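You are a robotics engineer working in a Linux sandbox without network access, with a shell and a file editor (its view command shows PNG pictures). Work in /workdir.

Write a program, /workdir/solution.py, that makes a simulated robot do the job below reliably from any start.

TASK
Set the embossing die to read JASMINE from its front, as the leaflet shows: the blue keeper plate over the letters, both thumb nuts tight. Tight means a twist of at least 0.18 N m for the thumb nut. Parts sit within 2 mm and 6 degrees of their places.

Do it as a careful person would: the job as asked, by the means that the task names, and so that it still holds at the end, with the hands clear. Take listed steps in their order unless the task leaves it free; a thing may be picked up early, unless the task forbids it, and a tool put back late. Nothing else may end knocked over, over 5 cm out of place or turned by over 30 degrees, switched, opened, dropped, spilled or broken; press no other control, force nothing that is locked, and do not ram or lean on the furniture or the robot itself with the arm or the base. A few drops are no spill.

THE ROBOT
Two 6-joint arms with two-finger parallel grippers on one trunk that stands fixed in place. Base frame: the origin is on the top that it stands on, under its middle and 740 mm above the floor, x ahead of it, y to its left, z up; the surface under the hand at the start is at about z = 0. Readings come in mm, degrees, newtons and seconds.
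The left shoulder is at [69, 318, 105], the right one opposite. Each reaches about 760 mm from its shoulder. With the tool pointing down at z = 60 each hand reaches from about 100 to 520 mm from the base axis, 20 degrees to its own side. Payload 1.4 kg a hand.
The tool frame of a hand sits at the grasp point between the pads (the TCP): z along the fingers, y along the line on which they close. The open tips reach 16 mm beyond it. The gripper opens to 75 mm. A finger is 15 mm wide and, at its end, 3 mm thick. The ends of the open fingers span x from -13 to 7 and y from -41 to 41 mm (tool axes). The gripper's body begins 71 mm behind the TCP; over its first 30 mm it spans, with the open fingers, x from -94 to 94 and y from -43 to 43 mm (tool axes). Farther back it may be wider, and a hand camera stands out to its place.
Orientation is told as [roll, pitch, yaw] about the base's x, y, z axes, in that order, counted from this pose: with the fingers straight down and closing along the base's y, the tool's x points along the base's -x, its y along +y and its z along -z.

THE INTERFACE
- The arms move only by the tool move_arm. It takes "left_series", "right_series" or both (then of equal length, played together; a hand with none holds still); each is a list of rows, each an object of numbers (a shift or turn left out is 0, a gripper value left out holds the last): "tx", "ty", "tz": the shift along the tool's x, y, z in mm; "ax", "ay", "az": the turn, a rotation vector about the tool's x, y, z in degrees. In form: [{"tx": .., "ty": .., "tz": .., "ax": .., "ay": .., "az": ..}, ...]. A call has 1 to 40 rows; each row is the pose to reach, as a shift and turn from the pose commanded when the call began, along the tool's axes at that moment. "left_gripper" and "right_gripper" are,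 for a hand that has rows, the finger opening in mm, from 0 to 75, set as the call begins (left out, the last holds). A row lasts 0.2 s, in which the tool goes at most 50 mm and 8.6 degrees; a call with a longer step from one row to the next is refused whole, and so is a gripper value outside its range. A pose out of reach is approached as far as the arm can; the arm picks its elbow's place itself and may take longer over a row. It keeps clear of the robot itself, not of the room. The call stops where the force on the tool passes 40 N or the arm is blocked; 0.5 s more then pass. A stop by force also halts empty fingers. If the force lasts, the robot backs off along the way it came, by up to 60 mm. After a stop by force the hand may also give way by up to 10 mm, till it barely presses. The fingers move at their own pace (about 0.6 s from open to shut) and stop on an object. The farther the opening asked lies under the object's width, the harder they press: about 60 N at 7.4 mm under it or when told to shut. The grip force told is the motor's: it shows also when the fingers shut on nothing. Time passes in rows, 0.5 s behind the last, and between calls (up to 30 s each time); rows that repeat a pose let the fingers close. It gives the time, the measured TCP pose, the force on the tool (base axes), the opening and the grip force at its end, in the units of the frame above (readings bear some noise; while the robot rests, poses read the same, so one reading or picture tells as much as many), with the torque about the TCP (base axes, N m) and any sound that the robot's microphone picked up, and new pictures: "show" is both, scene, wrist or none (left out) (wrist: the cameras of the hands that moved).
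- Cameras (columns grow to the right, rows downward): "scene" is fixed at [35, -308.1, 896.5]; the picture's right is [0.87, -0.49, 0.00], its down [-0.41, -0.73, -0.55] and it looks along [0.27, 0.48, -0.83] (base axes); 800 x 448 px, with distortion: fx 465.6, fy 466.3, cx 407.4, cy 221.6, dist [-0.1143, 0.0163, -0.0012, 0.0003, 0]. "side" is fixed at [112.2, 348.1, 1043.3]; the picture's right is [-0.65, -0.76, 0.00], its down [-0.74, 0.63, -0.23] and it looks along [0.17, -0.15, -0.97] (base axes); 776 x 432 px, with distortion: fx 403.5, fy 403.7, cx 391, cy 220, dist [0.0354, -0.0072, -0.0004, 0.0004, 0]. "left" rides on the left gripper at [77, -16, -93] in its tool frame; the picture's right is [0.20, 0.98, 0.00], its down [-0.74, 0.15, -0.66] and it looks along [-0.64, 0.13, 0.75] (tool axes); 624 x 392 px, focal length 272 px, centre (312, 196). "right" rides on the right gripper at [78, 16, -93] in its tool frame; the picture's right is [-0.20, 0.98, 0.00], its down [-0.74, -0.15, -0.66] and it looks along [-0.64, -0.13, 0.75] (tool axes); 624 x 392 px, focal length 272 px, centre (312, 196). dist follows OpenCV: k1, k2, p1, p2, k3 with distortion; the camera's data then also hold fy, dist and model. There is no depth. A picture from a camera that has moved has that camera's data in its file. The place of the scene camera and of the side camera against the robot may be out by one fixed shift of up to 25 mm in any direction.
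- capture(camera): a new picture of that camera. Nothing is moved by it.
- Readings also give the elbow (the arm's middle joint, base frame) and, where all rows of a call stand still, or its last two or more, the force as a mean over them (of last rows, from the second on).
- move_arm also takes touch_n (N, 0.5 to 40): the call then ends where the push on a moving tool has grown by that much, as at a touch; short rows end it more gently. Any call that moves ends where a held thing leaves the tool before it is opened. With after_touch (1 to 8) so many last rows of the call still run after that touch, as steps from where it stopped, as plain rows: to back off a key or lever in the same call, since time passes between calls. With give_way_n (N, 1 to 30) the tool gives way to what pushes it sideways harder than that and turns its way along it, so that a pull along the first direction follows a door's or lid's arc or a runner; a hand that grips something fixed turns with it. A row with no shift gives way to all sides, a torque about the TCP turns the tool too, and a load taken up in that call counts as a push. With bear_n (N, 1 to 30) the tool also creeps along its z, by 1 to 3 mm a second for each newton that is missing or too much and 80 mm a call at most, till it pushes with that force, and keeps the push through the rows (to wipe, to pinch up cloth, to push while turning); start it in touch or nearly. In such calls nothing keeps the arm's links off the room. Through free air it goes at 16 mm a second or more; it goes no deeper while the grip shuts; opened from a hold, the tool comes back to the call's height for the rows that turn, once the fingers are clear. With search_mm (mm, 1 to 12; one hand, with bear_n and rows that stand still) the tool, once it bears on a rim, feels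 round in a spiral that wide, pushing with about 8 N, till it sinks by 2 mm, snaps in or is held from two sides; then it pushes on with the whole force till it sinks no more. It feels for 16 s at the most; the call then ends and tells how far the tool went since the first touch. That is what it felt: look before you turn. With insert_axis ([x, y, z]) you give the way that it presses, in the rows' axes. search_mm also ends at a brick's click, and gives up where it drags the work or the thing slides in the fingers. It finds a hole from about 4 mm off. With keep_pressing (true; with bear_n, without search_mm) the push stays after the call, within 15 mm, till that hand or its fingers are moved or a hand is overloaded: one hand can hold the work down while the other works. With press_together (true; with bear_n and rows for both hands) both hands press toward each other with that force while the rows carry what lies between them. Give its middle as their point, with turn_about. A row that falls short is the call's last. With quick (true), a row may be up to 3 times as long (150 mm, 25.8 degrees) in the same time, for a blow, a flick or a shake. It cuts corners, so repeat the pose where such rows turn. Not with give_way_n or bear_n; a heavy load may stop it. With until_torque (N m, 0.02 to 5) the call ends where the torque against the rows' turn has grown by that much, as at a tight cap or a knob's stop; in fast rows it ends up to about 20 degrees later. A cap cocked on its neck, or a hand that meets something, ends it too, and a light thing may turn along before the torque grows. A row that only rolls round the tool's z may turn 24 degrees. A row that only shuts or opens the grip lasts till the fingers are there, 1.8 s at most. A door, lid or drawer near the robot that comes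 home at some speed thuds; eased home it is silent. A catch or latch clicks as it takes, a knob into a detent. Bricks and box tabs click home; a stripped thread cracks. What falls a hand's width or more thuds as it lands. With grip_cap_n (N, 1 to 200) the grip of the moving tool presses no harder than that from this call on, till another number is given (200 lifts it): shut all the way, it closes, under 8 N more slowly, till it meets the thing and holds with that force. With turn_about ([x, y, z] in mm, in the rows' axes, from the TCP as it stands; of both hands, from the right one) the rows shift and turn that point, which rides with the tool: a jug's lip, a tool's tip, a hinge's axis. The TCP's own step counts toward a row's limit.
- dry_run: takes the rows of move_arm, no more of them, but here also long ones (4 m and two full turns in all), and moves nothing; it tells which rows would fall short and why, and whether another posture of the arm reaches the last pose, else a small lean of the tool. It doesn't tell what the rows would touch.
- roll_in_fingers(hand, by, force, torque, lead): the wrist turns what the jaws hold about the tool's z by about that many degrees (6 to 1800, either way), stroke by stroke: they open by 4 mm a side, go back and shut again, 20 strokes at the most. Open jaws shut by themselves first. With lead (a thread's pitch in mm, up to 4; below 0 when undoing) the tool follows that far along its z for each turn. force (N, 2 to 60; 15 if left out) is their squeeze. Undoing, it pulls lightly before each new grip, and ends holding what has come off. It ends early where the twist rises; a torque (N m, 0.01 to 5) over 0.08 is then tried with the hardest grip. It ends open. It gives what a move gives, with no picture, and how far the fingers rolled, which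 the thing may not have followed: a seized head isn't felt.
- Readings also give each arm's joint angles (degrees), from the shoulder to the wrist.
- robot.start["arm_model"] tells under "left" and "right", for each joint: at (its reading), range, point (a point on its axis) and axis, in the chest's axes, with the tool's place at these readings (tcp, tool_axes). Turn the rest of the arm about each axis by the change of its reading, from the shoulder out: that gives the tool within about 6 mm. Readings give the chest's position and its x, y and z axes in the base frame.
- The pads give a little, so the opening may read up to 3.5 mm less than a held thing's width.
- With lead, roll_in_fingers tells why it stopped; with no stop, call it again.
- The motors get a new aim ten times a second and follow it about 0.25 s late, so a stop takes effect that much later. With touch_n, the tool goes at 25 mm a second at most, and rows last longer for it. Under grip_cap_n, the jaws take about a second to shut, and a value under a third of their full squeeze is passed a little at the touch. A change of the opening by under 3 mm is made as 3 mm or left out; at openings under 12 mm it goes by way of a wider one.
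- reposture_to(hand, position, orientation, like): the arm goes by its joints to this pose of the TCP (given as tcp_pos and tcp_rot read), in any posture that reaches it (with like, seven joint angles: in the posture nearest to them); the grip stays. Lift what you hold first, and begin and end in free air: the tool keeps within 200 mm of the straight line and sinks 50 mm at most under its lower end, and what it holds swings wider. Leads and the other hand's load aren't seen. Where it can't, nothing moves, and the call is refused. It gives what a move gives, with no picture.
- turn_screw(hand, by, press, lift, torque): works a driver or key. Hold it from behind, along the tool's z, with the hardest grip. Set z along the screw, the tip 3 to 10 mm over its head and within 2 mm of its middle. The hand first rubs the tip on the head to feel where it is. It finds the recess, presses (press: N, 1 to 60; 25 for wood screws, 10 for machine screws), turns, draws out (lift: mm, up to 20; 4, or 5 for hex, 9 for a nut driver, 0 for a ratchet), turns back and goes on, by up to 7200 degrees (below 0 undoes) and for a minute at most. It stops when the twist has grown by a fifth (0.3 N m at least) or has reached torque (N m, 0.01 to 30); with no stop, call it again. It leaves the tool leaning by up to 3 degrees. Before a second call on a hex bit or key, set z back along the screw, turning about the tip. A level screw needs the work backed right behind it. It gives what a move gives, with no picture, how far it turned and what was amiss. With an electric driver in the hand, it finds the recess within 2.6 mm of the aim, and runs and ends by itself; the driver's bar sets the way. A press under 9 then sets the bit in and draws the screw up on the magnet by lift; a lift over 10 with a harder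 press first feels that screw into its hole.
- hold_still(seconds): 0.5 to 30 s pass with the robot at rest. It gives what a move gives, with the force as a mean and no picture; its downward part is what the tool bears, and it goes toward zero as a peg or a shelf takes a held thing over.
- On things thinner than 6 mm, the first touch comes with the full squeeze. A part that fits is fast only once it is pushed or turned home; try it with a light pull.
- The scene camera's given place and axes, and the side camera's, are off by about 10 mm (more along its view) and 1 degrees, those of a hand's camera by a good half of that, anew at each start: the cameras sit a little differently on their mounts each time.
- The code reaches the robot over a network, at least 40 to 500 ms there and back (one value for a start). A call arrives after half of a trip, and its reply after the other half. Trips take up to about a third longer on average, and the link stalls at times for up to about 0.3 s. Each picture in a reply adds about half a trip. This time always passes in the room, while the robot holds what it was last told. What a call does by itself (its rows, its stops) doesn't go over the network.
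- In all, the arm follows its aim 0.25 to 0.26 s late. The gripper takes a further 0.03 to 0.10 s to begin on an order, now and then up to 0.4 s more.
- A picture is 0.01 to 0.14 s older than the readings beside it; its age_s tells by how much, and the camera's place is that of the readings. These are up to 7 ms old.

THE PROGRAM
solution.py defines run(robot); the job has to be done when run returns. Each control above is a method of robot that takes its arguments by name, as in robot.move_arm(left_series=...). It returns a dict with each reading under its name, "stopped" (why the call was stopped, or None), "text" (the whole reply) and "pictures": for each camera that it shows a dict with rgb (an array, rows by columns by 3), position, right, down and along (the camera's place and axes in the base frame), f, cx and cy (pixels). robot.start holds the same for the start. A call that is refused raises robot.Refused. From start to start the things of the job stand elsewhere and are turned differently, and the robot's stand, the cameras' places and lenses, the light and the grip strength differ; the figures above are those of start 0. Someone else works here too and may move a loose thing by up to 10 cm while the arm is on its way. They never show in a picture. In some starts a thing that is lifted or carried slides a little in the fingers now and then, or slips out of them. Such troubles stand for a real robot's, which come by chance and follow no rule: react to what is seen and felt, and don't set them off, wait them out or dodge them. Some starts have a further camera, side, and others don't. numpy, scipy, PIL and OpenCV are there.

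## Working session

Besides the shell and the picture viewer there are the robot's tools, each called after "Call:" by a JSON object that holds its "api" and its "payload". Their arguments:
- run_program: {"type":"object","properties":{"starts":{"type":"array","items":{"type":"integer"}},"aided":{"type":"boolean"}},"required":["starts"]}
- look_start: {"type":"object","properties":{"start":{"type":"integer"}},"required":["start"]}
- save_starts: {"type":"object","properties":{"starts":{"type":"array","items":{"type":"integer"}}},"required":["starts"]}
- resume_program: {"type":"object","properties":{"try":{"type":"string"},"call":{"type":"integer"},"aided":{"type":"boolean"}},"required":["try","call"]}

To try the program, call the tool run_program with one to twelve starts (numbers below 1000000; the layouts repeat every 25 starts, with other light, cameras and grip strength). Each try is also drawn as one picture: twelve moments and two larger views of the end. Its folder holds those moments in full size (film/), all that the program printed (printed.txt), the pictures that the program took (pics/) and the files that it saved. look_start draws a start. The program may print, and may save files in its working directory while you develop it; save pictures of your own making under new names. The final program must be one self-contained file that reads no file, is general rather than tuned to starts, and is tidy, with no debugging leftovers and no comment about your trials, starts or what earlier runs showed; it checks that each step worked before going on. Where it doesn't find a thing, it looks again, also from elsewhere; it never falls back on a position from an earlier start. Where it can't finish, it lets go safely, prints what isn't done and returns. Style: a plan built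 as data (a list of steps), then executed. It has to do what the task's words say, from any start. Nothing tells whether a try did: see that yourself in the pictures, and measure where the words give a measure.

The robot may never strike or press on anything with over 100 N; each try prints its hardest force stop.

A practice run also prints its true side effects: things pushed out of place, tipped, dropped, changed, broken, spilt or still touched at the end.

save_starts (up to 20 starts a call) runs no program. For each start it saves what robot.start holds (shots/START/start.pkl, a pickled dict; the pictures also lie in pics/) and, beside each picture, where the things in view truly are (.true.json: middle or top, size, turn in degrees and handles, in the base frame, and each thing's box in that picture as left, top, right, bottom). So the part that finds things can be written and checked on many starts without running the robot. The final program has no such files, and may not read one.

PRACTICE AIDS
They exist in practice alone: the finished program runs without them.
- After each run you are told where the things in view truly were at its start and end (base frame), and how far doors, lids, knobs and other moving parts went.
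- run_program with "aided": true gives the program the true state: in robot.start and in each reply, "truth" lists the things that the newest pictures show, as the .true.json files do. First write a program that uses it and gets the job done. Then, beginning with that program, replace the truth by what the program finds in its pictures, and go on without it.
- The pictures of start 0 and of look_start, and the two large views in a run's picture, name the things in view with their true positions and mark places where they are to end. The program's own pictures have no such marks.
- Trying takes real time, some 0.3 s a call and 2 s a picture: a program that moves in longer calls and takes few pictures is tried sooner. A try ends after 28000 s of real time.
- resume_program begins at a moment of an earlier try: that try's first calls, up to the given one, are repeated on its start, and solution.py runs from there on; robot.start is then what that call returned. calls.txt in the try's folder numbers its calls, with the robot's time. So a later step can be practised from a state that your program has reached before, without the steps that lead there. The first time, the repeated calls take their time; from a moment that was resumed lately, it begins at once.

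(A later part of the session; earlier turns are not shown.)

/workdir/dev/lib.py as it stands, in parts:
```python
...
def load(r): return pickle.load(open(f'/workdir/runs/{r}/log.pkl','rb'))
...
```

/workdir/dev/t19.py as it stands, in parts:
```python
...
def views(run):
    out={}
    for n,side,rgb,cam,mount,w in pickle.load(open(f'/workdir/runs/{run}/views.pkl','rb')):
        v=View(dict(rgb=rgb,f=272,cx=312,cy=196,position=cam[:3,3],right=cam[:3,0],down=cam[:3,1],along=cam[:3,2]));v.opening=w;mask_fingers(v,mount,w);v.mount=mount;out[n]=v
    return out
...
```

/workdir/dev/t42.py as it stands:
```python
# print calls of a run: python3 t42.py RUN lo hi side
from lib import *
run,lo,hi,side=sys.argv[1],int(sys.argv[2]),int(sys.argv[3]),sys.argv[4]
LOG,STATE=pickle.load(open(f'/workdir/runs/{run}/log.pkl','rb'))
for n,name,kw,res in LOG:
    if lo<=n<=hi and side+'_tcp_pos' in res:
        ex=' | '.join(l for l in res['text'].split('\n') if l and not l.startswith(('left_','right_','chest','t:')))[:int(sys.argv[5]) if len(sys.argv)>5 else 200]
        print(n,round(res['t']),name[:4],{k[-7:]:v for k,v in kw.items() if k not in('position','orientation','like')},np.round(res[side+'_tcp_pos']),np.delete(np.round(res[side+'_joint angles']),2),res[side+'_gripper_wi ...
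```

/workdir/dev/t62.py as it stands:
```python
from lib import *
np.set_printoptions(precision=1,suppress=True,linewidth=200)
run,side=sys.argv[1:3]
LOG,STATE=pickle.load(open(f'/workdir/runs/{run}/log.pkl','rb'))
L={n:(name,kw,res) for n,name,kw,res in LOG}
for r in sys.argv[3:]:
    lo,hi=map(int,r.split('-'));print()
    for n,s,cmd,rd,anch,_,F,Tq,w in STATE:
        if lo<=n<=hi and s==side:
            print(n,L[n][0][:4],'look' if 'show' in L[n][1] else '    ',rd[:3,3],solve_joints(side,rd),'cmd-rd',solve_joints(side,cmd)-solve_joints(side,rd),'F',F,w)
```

Call:
{"api": "run_program", "payload": {"starts": [104,105,103,6], "aided": true}}

```text
start 104: the program ran to its end; ended at 1286 s after 526 calls; force stops 0; side effects: none; picture: runs/053_start104/film.png
truly, at the start (base frame, mm): letter j block middle [497.0, 380.0, 19.0], turned -159.0 degrees; letter a block middle [542.0, 397.0, 19.0], turned -159.0 degrees; letter s block middle [517.0, 327.0, 19.0], turned -159.0 degrees; letter m block middle [651.0, 379.0, 19.0], turned -159.0 degrees; letter i block middle [562.0, 345.0, 19.0], turned -159.0 degrees; letter n block middle [676.0, 448.0, 19.0], turned -159.0 degrees; letter e block middle [631.0, 431.0, 19.0], turned -159.0 degrees; keeper plate middle [291.0, -15.0, 18.0], turned -149.0 degrees; thumb nut middle [111.0, 95.0, 9.0], turned -152.0 degrees; thumb nut middle [127.0, -46.0, 9.0], turned -120.0 degrees; leaflet middle [497.0, -101.0, 133.0], turned -130.0 degrees; plate rest middle [291.0, -15.0, 7.0], turned -149.0 degrees
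truly, at the end (base frame, mm): letter j block middle [492.0, 380.0, 19.0], turned -160.0 degrees; letter a block middle [366.0, 376.0, 15.0], turned -63.0 degrees; letter s block middle [517.0, 327.0, 19.0], turned -159.0 degrees; letter m block middle [651.0, 379.0, 19.0], turned -159.0 degrees; letter i block middle [562.0, 345.0, 19.0], turned -159.0 degrees; letter n block middle [676.0, 448.0, 19.0], turned -159.0 degrees; letter e block middle [641.0, 433.0, 19.0], turned 179.0 degrees; keeper plate middle [291.0, -15.0, 18.0], turned -149.0 degrees; thumb nut middle [111.0, 95.0, 9.0], turned -152.0 degrees; thumb nut middle [127.0, -46.0, 9.0], turned -120.0 degrees; inner lid middle [-410.0, -509.0, 8.0], turned -135.0 degrees; letter tray middle [596.0, 388.0, 7.0], turned -159.0 degrees; letter l block middle [606.0, 362.0, 19.0], turned -159.0 degrees; letter o block middle [624.0, 430.0, 19.0], turned 177.0 degrees
trouble with 'set the letter E': the letter E is nowhere to be seen
trouble with 'set the letter E': the letter E is nowhere to be seen
trouble with 'set the letter E': the letter E is out of reach
trouble with 'set the letter E': the letter E is out of reach
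trouble with 'set the letter E': the letter E cannot be picked up
trouble with 'set the letter E': the letter E cannot be picked up
NOT DONE: set the letter E; set the letter N; set the letter I; set the letter M; set the letter S; set the letter A; set the letter J; check the word; lay the keeper plate; fasten nut 1; fasten nut 2

start 105: the program ran to its end; ended at 1738 s after 578 calls; force stops 0; side effects: none; picture: runs/053_start105/film.png
truly, at the start (base frame, mm): letter j block middle [357.0, 135.0, 19.0], turned -7.0 degrees; letter a block middle [309.0, 141.0, 19.0], turned -7.0 degrees; letter s block middle [364.0, 190.0, 19.0], turned -7.0 degrees; letter m block middle [221.0, 208.0, 19.0], turned -7.0 degrees; letter i block middle [316.0, 196.0, 19.0], turned -7.0 degrees; letter n block middle [166.0, 159.0, 19.0], turned -7.0 degrees; letter e block middle [214.0, 153.0, 19.0], turned -7.0 degrees; keeper plate middle [672.0, 189.0, 18.0], turned -5.0 degrees; thumb nut middle [494.0, -73.0, 9.0], turned -44.0 degrees; thumb nut middle [743.0, 112.0, 9.0], turned 81.0 degrees; leaflet middle [485.0, 380.0, 133.0], turned 1.0 degrees; letter l block middle [269.0, 202.0, 19.0], turned -7.0 degrees; letter tray middle [265.0, 175.0, 7.0], turned -7.0 degrees; letter o block middle [262.0, 147.0, 19.0], turned -7.0 degrees; letter t block middle [173.0, 214.0, 19.0], turned -7.0 degrees; plate rest middle [672.0, 189.0, 7.0], turned -5.0 degrees
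truly, at the end (base frame, mm): letter j block middle [410.0, 10.0, 29.0], turned -1.0 degrees; letter a block middle [430.0, 10.0, 29.0], turned 0.0 degrees; letter s block middle [450.0, 10.0, 29.0], turned 0.0 degrees; letter m block middle [470.0, 10.0, 29.0], turned 0.0 degrees; letter i block middle [490.0, 10.0, 29.0], turned 0.0 degrees; letter n block middle [510.0, 10.0, 29.0], turned 0.0 degrees; letter e block middle [530.0, 10.0, 29.0], turned -1.0 degrees; keeper plate middle [471.0, 11.0, 28.0], turned 0.0 degrees; thumb nut middle [576.0, 10.0, 41.0], turned -55.0 degrees; thumb nut middle [364.0, 10.0, 41.0], turned 60.0 degrees; letter t block middle [173.0, 214.0, 19.0], turned -7.0 degrees; letter l block middle [269.0, 202.0, 19.0], turned -7.0 degrees; leaflet middle [485.0, 380.0, 133.0], turned 1.0 degrees; letter tray middle [265.0, 175.0, 7.0], turned -7.0 degrees; letter o block middle [262.0, 147.0, 19.0], turned -7.0 degrees

start 103: the program ran to its end; ended at 1830 s after 639 calls; force stops 0; side effects: none; picture: runs/053_start103/film.png
truly, at the start (base frame, mm): letter j block middle [368.0, 95.0, 19.0], turned 25.0 degrees; letter a block middle [325.0, 75.0, 19.0], turned 25.0 degrees; letter s block middle [345.0, 146.0, 19.0], turned 25.0 degrees; letter m block middle [214.0, 85.0, 19.0], turned 25.0 degrees; letter i block middle [301.0, 126.0, 19.0], turned 25.0 degrees; letter n block middle [194.0, 14.0, 19.0], turned 25.0 degrees; letter e block middle [238.0, 34.0, 19.0], turned 25.0 degrees; keeper plate middle [748.0, 125.0, 18.0], turned 31.0 degrees; thumb nut middle [592.0, 88.0, 9.0], turned 104.0 degrees; thumb nut middle [774.0, -104.0, 9.0], turned 26.0 degrees; leaflet middle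 [555.0, 333.0, 133.0], turned -1.0 degrees; letter l block middle [258.0, 105.0, 19.0], turned 25.0 degrees; letter tray middle [270.0, 80.0, 7.0], turned 25.0 degrees; letter o block middle [281.0, 54.0, 19.0], turned 25.0 degrees; letter t block middle [171.0, 65.0, 19.0], turned 25.0 degrees; plate rest middle [748.0, 125.0, 7.0], turned 31.0 degrees
truly, at the end (base frame, mm): letter j block middle [460.0, -40.0, 29.0], turned -1.0 degrees; letter a block middle [480.0, -40.0, 29.0], turned 0.0 degrees; letter s block middle [500.0, -40.0, 29.0], turned 1.0 degrees; letter m block middle [520.0, -40.0, 29.0], turned 0.0 degrees; letter i block middle [540.0, -40.0, 29.0], turned 0.0 degrees; letter n block middle [560.0, -40.0, 29.0], turned 1.0 degrees; letter e block middle [580.0, -40.0, 29.0], turned 0.0 degrees; keeper plate middle [519.0, -40.0, 28.0], turned 0.0 degrees; thumb nut middle [414.0, -40.0, 41.0], turned 67.0 degrees; thumb nut middle [626.0, -40.0, 41.0], turned 88.0 degrees
trouble with 'fetch the far parts': the right arm falls short

start 6: the program ran to its end; ended at 1400 s after 501 calls; force stops 0; side effects: none; picture: runs/053_start6/film.png
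truly, at the start (base frame, mm): letter j block middle [462.0, 411.0, 19.0], turned -152.0 degrees; letter a block middle [504.0, 433.0, 19.0], turned -152.0 degrees; letter s block middle [488.0, 361.0, 19.0], turned -152.0 degrees; letter m block middle [615.0, 428.0, 19.0], turned -152.0 degrees; letter i block middle [530.0, 383.0, 19.0], turned -152.0 degrees; letter n block middle [632.0, 500.0, 19.0], turned -152.0 degrees; letter e block middle [589.0, 478.0, 19.0], turned -152.0 degrees; keeper plate middle [235.0, -5.0, 18.0], turned -156.0 degrees; thumb nut middle [167.0, 97.0, 9.0], turned -159.0 degrees; thumb nut middle [77.0, 85.0, 9.0], turned -138.0 degrees; leaflet middle [494.0, -34.0, 133.0], turned -138.0 degrees; plate rest middle [235.0, -5.0, 7.0], turned -156.0 degrees; letter o block middle [547.0, 455.0, 19.0], turned -152.0 degrees
truly, at the end (base frame, mm): letter j block middle [353.0, 269.0, 29.0], turned -135.0 degrees; letter a block middle [339.0, 254.0, 29.0], turned -135.0 degrees; letter s block middle [325.0, 240.0, 29.0], turned -135.0 degrees; letter m block middle [311.0, 226.0, 29.0], turned -135.0 degrees; letter i block middle [296.0, 212.0, 29.0], turned -135.0 degrees; letter n block middle [282.0, 198.0, 29.0], turned -135.0 degrees; letter e block middle [269.0, 184.0, 29.0], turned -135.0 degrees; keeper plate middle [310.0, 226.0, 28.0], turned -135.0 degrees; thumb nut middle [386.0, 301.0, 41.0], turned -79.0 degrees; thumb nut middle [236.0, 151.0, 41.0], turned -74.0 degrees; letter o block middle [400.0, 482.0, 19.0], turned -91.0 degrees; letter tray middle [420.0, 486.0, 7.0], turned -108.0 degrees; letter l block middle [447.0, 477.0, 19.0], turned -108.0 degrees; letter t block middle [477.0, 568.0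, 19.0], turned -108.0 degrees
trouble with 'set the letter E': the left arm cannot reach that far
```

```bash
cd /workdir; python3 dev/sumry.py 053; grep -v "^\[[0-9]*|[0-9]*s\] \(die\|held\)" runs/053_start104/out.txt | sed -n 21,75p | cut -c1-260
```

```text
053_start103 1830s  |0 front |50 nuts |67 parts r66> !!80 the right arm falls short l34> r66> |125 J r16+ |156 A r16+ |178 S r24+ |200 M r24+ |224 I r24+ |246 N r30~~-d?+ |282 E r35+ |306 word |309 plate r24~+ |331 1 r0?? r0+ [right 235 0] h4.21 h5.04 h2.84 h-0.0T h0.08TT |442 2 r45 r45?~+ [right 85 45] h7.54T h5.17 h2.98 h0.39T h0.24TT |638 hands
053_start104 1286s  |0 front |53 nuts |69 parts |69 E l24??? l46>????????????????????????????????????? !!153 the letter E is nowhere to be seen??????????????????????????????????? !!199 the letter E is nowhere to be seen????????????? !!215 the letter E is out of reach????????? l99>??????????? l101>?????????????????????????? !!289 the letter E is out of reach???????? l131>??? l134>????????????? l53>???? l52>? l136> l53>????? l59>???????? l90>?? l62>?? !!399 the letter E cannot be picked up??? l3>?? l1>?? l8>??? l45>???????? l44>??????????????????????? l53>??? l54>???????? l136> l44> !!525 the letter E cannot be picked up |525 hands NOT DONE: set the letter E; set the lett
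053_start105 1738s  |0 front |45 nuts |61 parts l44> l66> |114 J l16~~-+ |143 A l16+ |164 S l24~+ |186 M l8> l24+ |217 I l24+ |235 N l30+ |258 E l35+ |283 word |285 plate r24~~+ |316 1 r0~+ [right 235 0] h7.33 h4.52 h2.44 h0.06T h0.63TT |422 2 r40+ [left 100 45] h7.45 h4.51 h1.97T h-0.2TT |577 hands
053_start6 1400s  |0 front??? |56 nuts |73 parts |73 E l30 !!88 the left arm cannot reach that far l35> l8+ |125 N l42>? l8+ |174 I l16?? l8+ |204 M l16~~-+ |238 S l8+ |254 A l8+ |275 J l8+ |293 word |295 plate l0+ |319 1 l0+ [left 235 0] h7.79 h4.42 h2.22 h-0.1T h-0.8TT |411 2 l0+ [left 240 0] h8.21 h3.42 h1.29 h-1.3T h-0.0TT |500 hands
[53|123s] ===== find the letters, the plate and the nuts
[57|140s] spot l tray 150 [-32.5  12.5   0.    0.    0.    4. ] None [588. 398.   0.] 24 ([596.0, 388.0, 7.0], -159.0, 0)
[63|150s] tray [('J', 485, 386, -156, 0), ('A', 533, 407, -159, 0), ('S', 508, 334, -153, 0), ('M', 643, 390, -159, 0), ('I', 554, 354, -159, 0), ('N', 669, 464, -156, 0), ('E', 579, 426, 27, 0), ('T', 689, 410, -159, 0), ('O', 616, 440, -159, 0), ('L', 599, 3
[63|150s] leaflet [(array([482., -84.]), -129)] ([497.0, -101.0, 133.0], -130.0, 0, [0.0, 265.0])
[65|156s] spot l plate 150 [-23.99  -4.38   1.63   0.19   0.44  -0.9 ] 0.59 269 [286. -14.  14.] 31 ([291.0, -15.0, 18.0], -149.0, 0)
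[67|161s] spot l nut 150 [  21.3  -141.4     3.32    0.64    0.69    0.01] 1.00 40 [124. -49.   0.] 0 [([111.0, 95.0, 9.0], -152.0, 0), ([127.0, -46.0, 9.0], -120.0, 0)]
[69|163s] spot l nut 150 [ 4.44  0.63 -1.25  0.15 -0.3  -0.  ] 0.81 61 [107.  93.   0.] 0 [([111.0, 95.0, 9.0], -152.0, 0), ([127.0, -46.0, 9.0], -120.0, 0)]
[69|163s] done: find the letters, the plate and the nuts
[69|163s] ===== fetch the far parts
[69|163s] done: fetch the far parts
[69|163s] ===== set the letter E
[69|163s] move letter E left cost 2.6 tilt 24 final
[72|174s] spot l letter E 20 NONE None [579. 426.   4.] 27 ([641.0, 433.0, 19.0], 179.0, 0)
[75|179s] spot l letter E 20 NONE None [579. 426.   4.] 27 ([641.0, 433.0, 19.0], 179.0, 0)
[77|184s] spot l tray 150 [0.  2.5 0.  0.  0.  0. ] None [588. 400.   0.] 24 ([596.0, 388.0, 7.0], -159.0, 0)
[85|202s] tray [('J', 484, 386, -159, 0), ('A', 533, 407, -159, 1), ('S', 508, 335, -153, 0), ('M', 645, 390, -159, 0), ('I', 552, 353, -159, 0), ('N', 667, 458, -159, 0), ('E', 579, 426, 27, 1), ('T', 691, 410, -159, 0), ('O', 615, 440, -159, 0), ('L', 597, 3
[87|205s] spot l letter E 150 NONE None [579. 426.   4.] 27 ([641.0, 433.0, 19.0], 179.0, 0)
[87|205s] fallen? letter E 150 [(91, [507.0, 395.0, 12.0], 0.67, 50), (89, [676.0, 402.0, 12.0], 0.86, 31)] ([641.0, 433.0, 19.0], 179.0, 0)
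[87|205s] move letter E left cost 5.8 tilt 46 spot [359.13 381.4    0.99] 120 rim False
[89|213s] fallen? letter E 20 [] ([641.0, 433.0, 19.0], 179.0, 0)
[89|213s] spot l letter E 20 NONE None [521. 399.  12.] -107 ([641.0, 433.0, 19.0], 179.0, 0)
[91|216s] fallen? letter E 20 [(90, [509.0, 398.0, 11.0], 0.77, 41)] ([641.0, 433.0, 19.0], 179.0, 0)
[91|216s] spot l letter E 20 [ 1.69  2.67 -1.64 -2.06  1.   -0.23] None [523. 402.  11.] -25 ([641.0, 433.0, 19.0], 179.0, 0)
[95|225s] again [ 0.88 -2.98  0.26  0.16  0.06  0.11] 0.11 1
[98|232s] again [-0.95  2.99 -0.05 -0.05 -0.02 -0.14] 0.00 0
[100|236s] again [ 0.59 -1.25 -0.    0.3   0.15 -1.01] 0.07 1
[101|238s] play 2 0 None w 23.4 57.3 [-0.02 -0.02 -0.03] [ 0.6  0.7 -0.5] 
[106|252s] set down letter E lean 6 [359.13 381.4    0.99]
[108|254s] fallen? letter E 150 [] ([641.0, 433.0, 19.0], 179.0, 0)
[108|254s] spot l letter E 150 NONE None [359. 381.   1.] 120 ([641.0, 433.0, 19.0], 179.0, 0)
[110|257s] fallen? letter E 150 [(2, [356.0, 380.0, 14.0], 0.71, 71)] ([641.0, 433.0, 19.0], 179.0, 0)
[110|257s] spot l letter E 10 NONE None [359. 381.   1.] 120 ([641.0, 433.0, 19.0], 179.0, 0)
[110|257s] spot l letter E 150 NONE None [359. 381.   1.] 120 ([641.0, 433.0, 19.0], 179.0, 0)
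[112|260s] fallen? letter E 150 [(1, [355.0, 381.0, 14.0], 0.74, 73)] ([641.0, 433.0, 19.0], 179.0, 0)
[112|260s] spot l letter E 10 NONE None [359. 381.   1.] 120 ([641.0, 433.0, 19.0], 179.0, 0)
[112|260s] spot l letter E 150 NONE None [359. 381.   1.] 120 ([641.0, 433.0, 19.0], 179.0, 0)
[114|264s] fallen? letter E 150 [] ([641.0, 433.0, 19.0], 179.0, 0)
[114|264s] spot l letter E 150 NONE None [359. 381.   1.] 120 ([641.0, 433.0, 19.0], 179.0, 0)
[116|267s] fallen? letter E 150 [(1, [357.0, 381.0, 15.0], 0.71, 75)] ([641.0, 433.0, 19.0], 179.0, 0)
[116|267s] spot l letter E 10 NONE None [359. 381.   1.] 120 ([641.0, 433.0, 19.0], 179.0, 0)
[116|267s] spot l letter E 150 NONE None [359. 381.   1.] 120 ([641.0, 433.0, 19.0], 179.0, 0)
[118|271s] fallen? letter E 150 [(2, [356.0, 382.0, 15.0], 0.77, 81)] ([641.0, 433.0, 19.0], 179.0, 0)
[118|271s] spot l letter E 10 NONE None [359. 381.   1.] 120 ([641.0, 433.0, 19.0], 179.0, 0)
[118|271s] spot l letter E 150 NONE None [359. 381.   1.] 120 ([641.0, 433.0, 19.0], 179.0, 0)
[120|276s] fallen? letter E 150 [(1, [358.0, 382.0, 14.0], 0.78, 67)] ([641.0, 433.0, 19.0], 179.0, 0)
[120|276s] spot l letter E 10 NONE None [359. 381.   1.] 120 ([641.0, 433.0, 19.0], 179.0, 0)
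[120|276s] spot l letter E 150 NONE None [359. 381.   1.] 120 ([641.0, 433.0, 19.0], 179.0, 0)
[122|282s] fallen? letter E 150 [(1, [357.0, 383.0, 15.0], 0.72, 76)] ([641.0, 433.0, 19.0], 179.0, 0)
[122|282s] spot l letter E 10 NONE None [359. 381.   1.] 120 ([641.0, 433.0, 19.0], 179.0, 0)
[122|282s] spot l letter E 150 NONE None [359. 381.   1.] 120 ([641.0, 433.0, 19.0], 179.0, 0)
[124|285s] fallen? letter E 150 [(0, [356.0, 381.0, 15.0], 0.76, 80), (4, [417.0, 306.0, 15.0], 0.65, 64)] ([641.0, 433.0, 19.0], 179.0, 0)
[124|285s] spot l letter E 10 NONE None [359. 381.   1.] 120 ([641.0, 433.0, 19.0], 179.0, 0)
[124|285s] spot l letter E 10 NONE None [359. 381.   1.] 120 ([641.0, 433.0, 19.0], 179.0, 0)
[124|285s] spot l letter E 150 NONE None [359. 381.   1.] 120 ([641.0, 433.0, 19.0], 179.0, 0)
[126|289s] fallen? letter E 150 [(1, [358.0, 380.0, 15.0], 0.72, 73)] ([641.0, 433.0, 19.0], 179.0, 0)
```

```bash
cd /workdir/dev; python3 t42.py 053_start104 55 66 left 100; python3 - <<'E'
import pickle
print([(v[0],v[1]) for v in pickle.load(open('/workdir/runs/053_start104/views.pkl','rb'))][15:30])
E
```

```text
55 134 move {} [-25. 530. 184.] [-110.  -18.  108.   65.   90.   -1.] 74.9 right joints allow a turn about the tool's z of: [130.0, -120.0]
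56 139 move {'gripper': 75.0} [598. 336. 149.] [-7. 35. 60. 57. 94. 98.] 74.9 left joints allow a turn about the tool's z of: [60.0, -10.0]
57 140 move {'show': 'wrist'} [598. 336. 149.] [-7. 35. 60. 57. 94. 98.] 74.9 left joints allow a turn about the tool's z of: [60.0, -10.0]
58 142 move {'gripper': 75.0} [541. 385.  70.] [-17.  29.  86.  39.  84.  75.] 74.9 left joints allow a turn about the tool's z of: [200.0, -40.0]
59 143 move {'show': 'wrist'} [541. 385.  70.] [-17.  29.  86.  39.  84.  75.] 74.9 left joints allow a turn about the tool's z of: [200.0, -40.0]
60 146 move {'gripper': 75.0} [638. 438.  74.] [-21.  46.  64.  33.  78.  74.] 74.9 left joints allow a turn about the tool's z of: [190.0, -40.0]
61 146 move {'show': 'wrist'} [638. 438.  75.] [-21.  46.  64.  33.  78.  74.] 74.9 left joints allow a turn about the tool's z of: [190.0, -40.0]
62 149 move {'gripper': 75.0} [494. 397.  63.] [-23.  34.  79.  64.  76.  98.] 74.9 left joints allow a turn about the tool's z of: [220.0, -10.0]
63 150 move {'show': 'wrist'} [494. 397.  63.] [-23.  34.  79.  64.  76.  98.] 74.9 left joints allow a turn about the tool's z of: [220.0, -10.0]
64 155 move {'gripper': 75.0} [301. -79. 139.] [ 48.  29.  70.  74.  77. 109.] 74.9 left joints allow a turn about the tool's z of: [80.0, 0.0]
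65 156 move {'show': 'wrist'} [301. -79. 139.] [ 48.  29.  70.  74.  77. 109.] 74.9 left joints allow a turn about the tool's z of: [80.0, 0.0]
66 160 move {'gripper': 75.0} [116.  84. 110.] [ 54. -14. 124.  69.  76.  84.] 74.9 left joints allow a turn about the tool's z of: [220.0, -30.0]
[(51, 'right'), (53, 'right'), (57, 'left'), (59, 'left'), (61, 'left'), (63, 'left'), (65, 'left'), (67, 'left'), (69, 'left'), (72, 'left'), (75, 'left'), (77, 'left'), (80, 'left'), (83, 'left'), (85, 'left')]
```

```bash
cd /workdir; grep -v "^\[[0-9]*|[0-9]*s\] \(die\|held\|sink\|aimed\)" runs/053_start6/out.txt | sed -n 1,75p | cut -c1-250
```

```text
[0|0s] ===== find the die and its front
[0|0s] leaflet [(array([490., -28.]), -138)] ([494.0, -34.0, 133.0], -138.0, 0, [0.0, 265.0])
[6|10s] leaflet [(array([490., -28.]), -138)] ([494.0, -34.0, 133.0], -138.0, 0, [0.0, 265.0])
[11|23s] mount 0.82 [ 0.85  5.2  -5.4  -0.63  0.31  0.42]
[12|25s] spot l die 150 [25.54  3.57  0.02  0.03  0.05  2.99] 0.88 605 [331. 229.  24.] 47 
[14|29s] spot l die 70 [ 0.29  0.14  0.05  0.08  0.04 -0.15] 0.87 585 [331. 228.  24.] 47 
[16|38s] spot l die 70 [ 1.01 -3.84  1.14 -0.05  0.41 -1.71] 0.82 492 [333. 225.  24.] 45 
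[18|45s] spot l die 70 [ 1.55 -1.94  0.09  0.01  0.15 -1.12] 0.81 492 [334. 223.  24.] 44 
[20|55s] spot l die 28 [-1.11 -0.57  0.36 -0.2  -0.08  0.31] 0.85 564 [334. 223.  24.] 44 
[23|63s] spot l die 28 [-1.78 -0.08  0.52  0.05  0.34 -0.11] 0.81 482 [333. 224.  24.] 44 
[25|67s] spot l die 28 [-0.1   0.69 -0.34 -0.11  0.12  0.11] 0.82 481 [333. 224.  24.] 44 
[33|88s] mount 0.7 [-7.35 -5.26  1.81 -0.41  0.13 -0.48]
[35|92s] spot r die 70 NONE 0.00 2 [333. 224.  24.] 44 
[37|98s] spot r die 70 NONE 0.00 1 [333. 224.  24.] 44 
[39|103s] spot r die 70 NONE 0.49 324 [333. 224.  24.] 44 
[42|111s] spot r die 70 [-6.23 -6.64 -0.06  0.1  -0.05 -1.54] 0.80 541 [326. 217.  24.] 43 
[45|120s] spot r die 70 [-2.56 -3.73  1.39 -0.04  0.38 -0.72] 0.85 511 [325. 214.  24.] 42 
[48|128s] spot r die 70 [-0.65 -0.91  0.31  0.03  0.08 -0.16] 0.85 454 [325. 213.  24.] 42 
[50|133s] spot r die 28 [-0.09  0.46 -0.44 -0.03  0.16  0.1 ] 0.81 522 [325. 214.  24.] 42 
[53|140s] spot r die 28 [-0.19  0.19 -0.61  0.13 -0.04 -0.18] 0.76 460 [324. 214.  24.] 42 
[56|148s] spot r die 28 [-0.98  0.51  0.88 -0.01  0.25 -0.14] 0.85 599 [324. 214.  24.] 42 
[56|148s] front 1 {1: np.float32(0.58373237), -1: 0}
[56|148s] done: find the die and its front
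[56|148s] ===== find the letters, the plate and the nuts
[60|163s] spot l tray 150 [ 25.  -22.5   0.    0.    0.   -4. ] None [585. 408.   0.] 24 ([560.0, 431.0, 7.0], -152.0, 0)
[66|174s] tray [('J', 484, 391, -156, 0), ('A', 527, 414, -156, 0), ('S', 508, 342, -153, 0), ('M', 640, 403, -156, 0), ('I', 551, 362, -156, 0), ('N', 660, 475, -156, 0), ('E', 616, 455, -156, 0), ('T', 684, 424, -156, 0), ('O', 572, 434, -159, 0), 
[66|174s] leaflet [(array([482., -44.]), -141)] ([494.0, -34.0, 133.0], -138.0, 0, [0.0, 265.0])
[69|182s] spot l plate 150 [11.86 -4.03  0.43  0.24 -0.03 -2.8 ] 0.78 359 [237. -14.  14.] 21 ([235.0, -5.0, 18.0], -156.0, 0)
[71|187s] spot l nut 150 [-93.5   -8.42  -0.77  -0.31  -0.63   0.  ] 0.92 71 [84. 84.  0.] 0 [([167.0, 97.0, 9.0], -159.0, 0), ([77.0, 85.0, 9.0], -138.0, 0)]
[73|190s] spot l nut 150 [-2.81 -0.52 -2.69  0.58  0.04 -0.  ] 0.84 62 [175.  92.   0.] 0 [([167.0, 97.0, 9.0], -159.0, 0), ([77.0, 85.0, 9.0], -138.0, 0)]
[73|190s] done: find the letters, the plate and the nuts
[73|190s] ===== fetch the far parts
[73|190s] done: fetch the far parts
[73|190s] ===== set the letter E
[73|190s] move letter E left cost 3.8 tilt 30 final
[78|204s] spot l letter E 20 [ 1.77  0.8   0.17 -0.14  0.83  1.05] 0.91 96 [618. 455.   4.] -155 ([589.0, 478.0, 19.0], -152.0, 0)
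[84|222s] again [ 4.22 -1.34  2.62  0.15  0.18 -0.01] 0.29 32
[88|234s] again [1.64 0.82 2.32 0.02 0.15 0.14] 0.35 42
[88|234s] trouble with 'set the letter E': the left arm cannot reach that far
[89|238s] move letter E left cost 3.8 tilt 35 spot [420. 500.   0.] -150 rim False
[92|244s] spot l letter E 20 [0.29 0.11 0.21 0.26 0.72 0.68] 0.95 115 [619. 456.   4.] -154 ([589.0, 478.0, 19.0], -152.0, 0)
[97|259s] again [-1.15 -1.08 -2.15 -0.07 -0.24 -0.3 ] 0.36 41
[101|272s] again [ 0.01 -0.41  0.74 -0.03 -0.14  0.17] 0.40 44
[102|273s] play 2 0 None w 17.5 52.1 [0.   0.01 0.  ] [2.4 1.1 0.7] 
[107|286s] set down letter E lean 0 [420. 500.   0.]
[109|290s] spot l letter E 150 [-4.48 -3.28 -0.88  0.32 -0.09 -0.12] 0.82 109 [416. 497.   0.] -150 ([389.0, 512.0, 15.0], -148.0, 0)
[109|290s] move letter E left cost 1.8 tilt 8 final
[111|294s] spot l letter E 20 [ 1.09 -0.96 -0.59 -0.04  0.28 -0.72] 0.87 111 [417. 496.   0.] -151 ([389.0, 512.0, 15.0], -148.0, 0)
[113|298s] again [ 0.41  0.33  0.06 -0.    0.04  0.16] 0.91 116
[114|299s] play 2 0 None w 17.5 51.7 [-0.05  0.    0.01] [0.6 0.4 1.8] 
[123|323s] work_in True [-0.17  0.35  0.4   0.17 -0.05  0.09]
[125|326s] done: set the letter E
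[125|326s] ===== set the letter N
[125|326s] move letter N left cost 4.5 tilt 42 spot [420. 500.   0.] -150 rim False
[130|337s] spot l letter N 20 NONE None [660. 475.   4.] -156 ([632.0, 500.0, 19.0], -152.0, 0)
[135|345s] spot l letter N 20 [ 7.75  1.67  2.59 -0.21  0.49  0.76] 0.95 102 [668. 477.   4.] -155 ([632.0, 500.0, 19.0], -152.0, 0)
[140|360s] again [-1.28 -1.26 -3.63  0.24 -0.17  0.17] 0.40 48
[144|372s] again [-1.45 -0.35 -0.75  0.2  -0.19  0.06] 0.47 56
[148|385s] again [-1.61 -0.12 -0.58  0.13 -0.13  0.08] 0.44 53
[149|386s] play 2 0 None w 17.5 52.1 [-0.01 -0.03 -0.01] [-0.5 -0.7 -0.2] 
[156|402s] set down letter N lean 0 [420. 500.   0.]
[158|406s] spot l letter N 150 [-1.49  0.36  1.56 -0.16  0.47  0.36] 0.84 113 [419. 500.   0.] -150 ([392.0, 516.0, 19.0], -147.0, 0)
[158|406s] move letter N left cost 1.8 tilt 8 final
[160|410s] spot l letter N 20 [ 1.07 -0.39  2.26 -0.14  0.44 -0.5 ] 0.88 112 [420. 500.   0.] -150 ([392.0, 516.0, 19.0], -147.0, 0)
[164|420s] again [ 0.65  0.14  0.47 -0.03  0.08  0.14] 0.82 103
[165|422s] play 2 0 None w 17.1 52.0 [0.01 0.02 0.01] [1.2 0.1 0.5] 
[172|438s] work_in True [-0.17  0.35 -0.19  0.13  0.05 -0.14]
[174|442s] done: set the letter N
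[174|442s] ===== set the letter I
[174|442s] move letter I left cost 2.2 tilt 16 final
[177|448s] spot l letter I 20 NONE None [551. 362.   4.] -156 ([432.0, 431.0, 19.0], -108.0, 0)
[180|454s] spot l letter I 20 NONE None [551. 362.   4.] -156 ([432.0, 431.0, 19.0], -108.0, 0)
[182|459s] spot l tray 150 [-135.    62.5    0.     0.     0.    44. ] None [450. 470.   0.] 68 ([420.0, 486.0, 7.0], -108.0, 0)
[188|470s] tray [('J', 386, 387, -109, 0), ('A', 403, 432, -112, 0), ('S', 438, 368, -109, 0), ('M', 490, 501, -112, 0), ('I', 455, 412, -112, 0), ('N', 295, 187, -138, 0), ('E', 280, 174, -138, 0), ('T', 506, 545, -112, 0), ('O', 425, 466, -109, 0),
[188|470s] move letter I left cost 1.9 tilt 8 final
```

View /workdir/runs/053_start6/film.png

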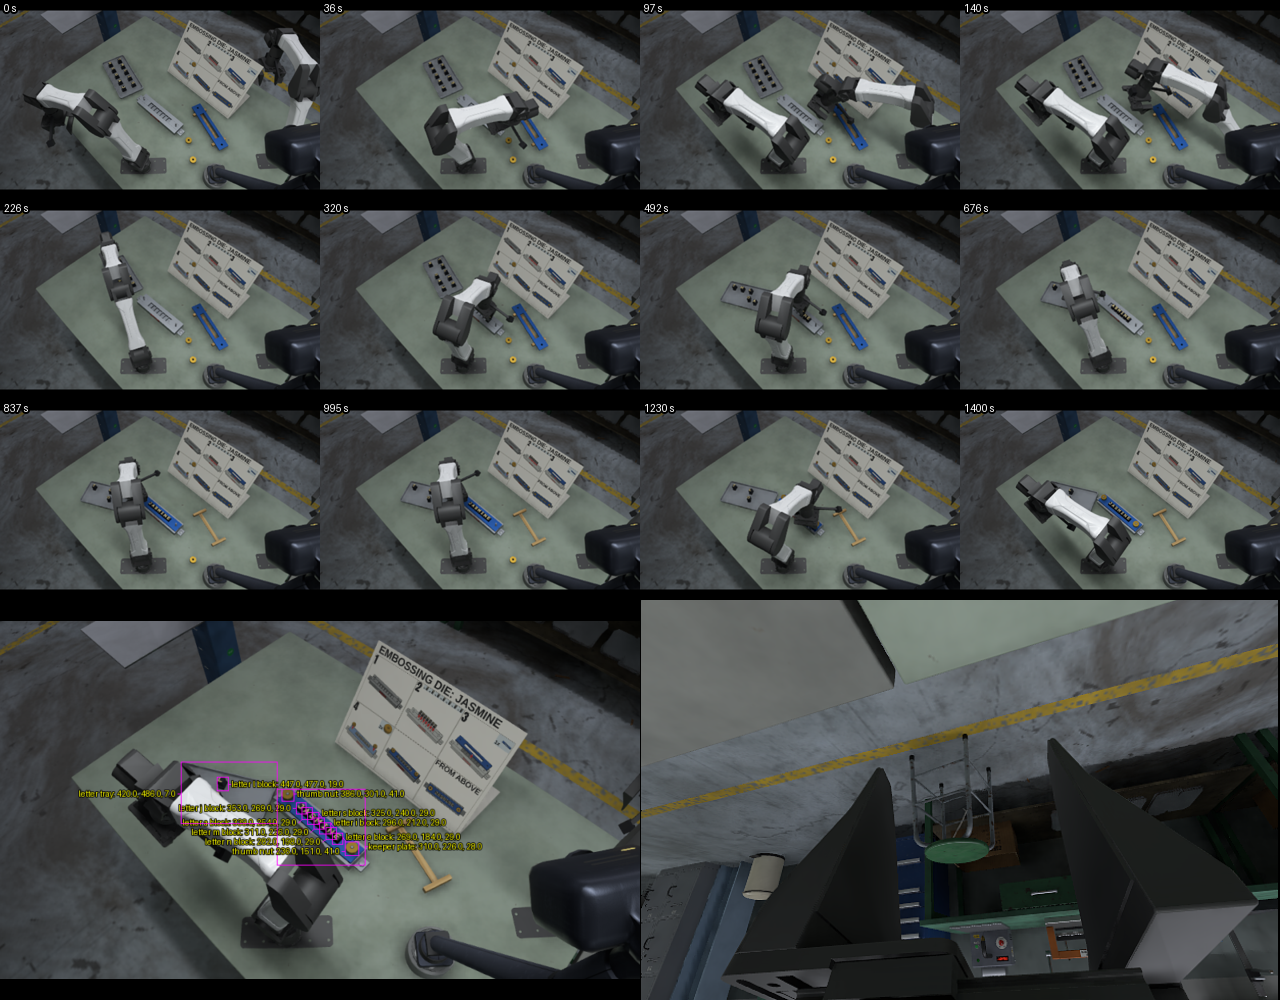

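```bash
cd /workdir/dev; python3 t42.py 053_start6 148 158 left 160;  python3 t62.py 053_start6 left 148-157 | cut -c1-180; ls ../runs/053_start6/film; sed -n 148,160p ../runs/053_start6/calls.txt | cut -c1-250
```

```text
148 385 move {'show': 'wrist'} [641. 494.  23.] [-17.  61.  41.  41.  99.  10.] 37.2 left joints allow a turn about the tool's z of: [130.0, -110.0]
149 386 move {'gripper': 0.0} [641. 494.  23.] [-17.  61.  41.  41.  99.  10.] 17.5 left joints allow a turn about the tool's z of: [130.0, -110.0]
150 390 move {} [637. 491.  42.] [-17.  66.  26.  54.  99.  10.] 17.5 left joints allow a turn about the tool's z of: [130.0, -110.0]
151 394 move {} [415. 509.  67.] [-30.   6. 120.  12.  92.   4.] 17.5 left joints allow a turn about the tool's z of: [120.0, -120.0]
152 395 repo {'hand': 'left'} [408. 503.  58.] [-30.   6. 121.  12.  92.   4.] 17.5 
153 396 move {} [394. 504.  51.] [-31.   7. 119.  17.  92.   4.] 17.5 left joints allow a turn about the tool's z of: [120.0, -120.0]
154 398 move {} [397. 504.  20.] [-30.  10. 123.  10.  93.   4.] 17.5 left joints allow a turn about the tool's z of: [120.0, -110.0]
155 400 move {'gripper': 29.5} [395. 502.  16.] [-30.  10. 124.   9.  93.   4.] 29.3 left joints allow a turn about the tool's z of: [120.0, -110.0]
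156 402 move {} [396. 504.  57.] [-31.   7. 118.  19.  93.   4.] 29.3 left joints allow a turn about the tool's z of: [120.0, -120.0]
157 405 move {'gripper': 75.0} [381. 500.  87.] [-44.  22.  90.  60.  71.  39.] 74.9 left joints allow a turn about the tool's z of: [160.0, -80.0]
158 406 move {'show': 'wrist'} [380. 500.  87.] [-44.  22.  90.  60.  71.  39.] 74.9 left joints allow a turn about the tool's z of: [160.0, -80.0]

148 move look [641.3 493.6  23. ] [-16.8  61.2  40.6  41.3  98.7  10.5] cmd-rd [ 0.  -0.4  1.1 -0.8  0.1  0.1] F [-3.2 -0.9 -1. ] 37.2
149 move      [640.9 494.1  22.7] [-16.9  60.9  41.4  40.8  98.6  10.5] cmd-rd [ 0.1 -0.   0.3 -0.3  0.2  0.1] F [-0.5 -0.7 -0.2] 17.5
150 move      [637.4 490.9  41.7] [-16.7  65.8  26.4  53.3  98.7  10.5] cmd-rd [ 0.1 -1.9  0.1 -0.6  0.5  0.1] F [ 4.   2.  -0.1] 17.5
151 move      [415.1 508.6  67.4] [-30.    5.8 120.   11.4  92.2   4.3] cmd-rd [-0.7  0.2 -0.4  5.   0.2 -0.5] F [ 2.6  0.2 -1.6] 17.5
152 repo      [407.7 503.2  58.1] [-29.8   5.9 121.   12.4  92.4   4.2] cmd-rd [-0.2 -0.1 -1.  -1.  -0.1  0.1] F [-2.9 -1.  -0.5] 17.5
153 move      [394.2 503.6  50.6] [-30.8   6.9 119.4  17.5  92.4   3.8] cmd-rd [ 0.   0.5 -0.9 -0.2  0.6 -0. ] F [-2.3 -1.6 -1.3] 17.5
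154 move      [397.1 503.9  19.5] [-30.5  10.5 123.2   9.9  92.6   4.2] cmd-rd [ 0.2  1.   1.6 -0.4  0.3  0.4] F [-0.4 -0.4  4.5] 17.5
155 move      [395.  502.5  15.9] [-30.4  10.4 124.1   9.2  93.    4.5] cmd-rd [ 0.   1.   0.7  0.3 -0.1  0.1] F [-0.6  0.7  2.4] 29.3
156 move      [396.3 504.5  57.4] [-30.6   6.6 118.2  18.7  92.7   3.9] cmd-rd [-0.1 -0.9 -0.1 -0.2 -0.3 -0.2] F [-0.7 -1.3 -3.2] 29.3
157 move      [380.6 499.5  87.1] [-44.   22.6  89.4  59.7  71.5  38.7] cmd-rd [-0.4  0.6 -0.8  0.6 -0.4  0.1] F [-3.2 -2.8 -1.1] 74.9
00_0s.png
01_36s.png
02_97s.png
03_140s.png
04_226s.png
05_320s.png
06_492s.png
07_676s.png
08_837s.png
09_995s.png
10_1230s.png
11_1400s.png
148 384.8 s move_arm
149 386.4 s move_arm
150 389.5 s move_arm
151 393.6 s move_arm
152 394.6 s reposture_to
153 395.8 s move_arm
154 398.4 s move_arm
155 399.8 s move_arm
156 401.9 s move_arm
157 405.3 s move_arm
158 406.2 s move_arm
159 409.5 s move_arm
160 410.5 s move_arm
```

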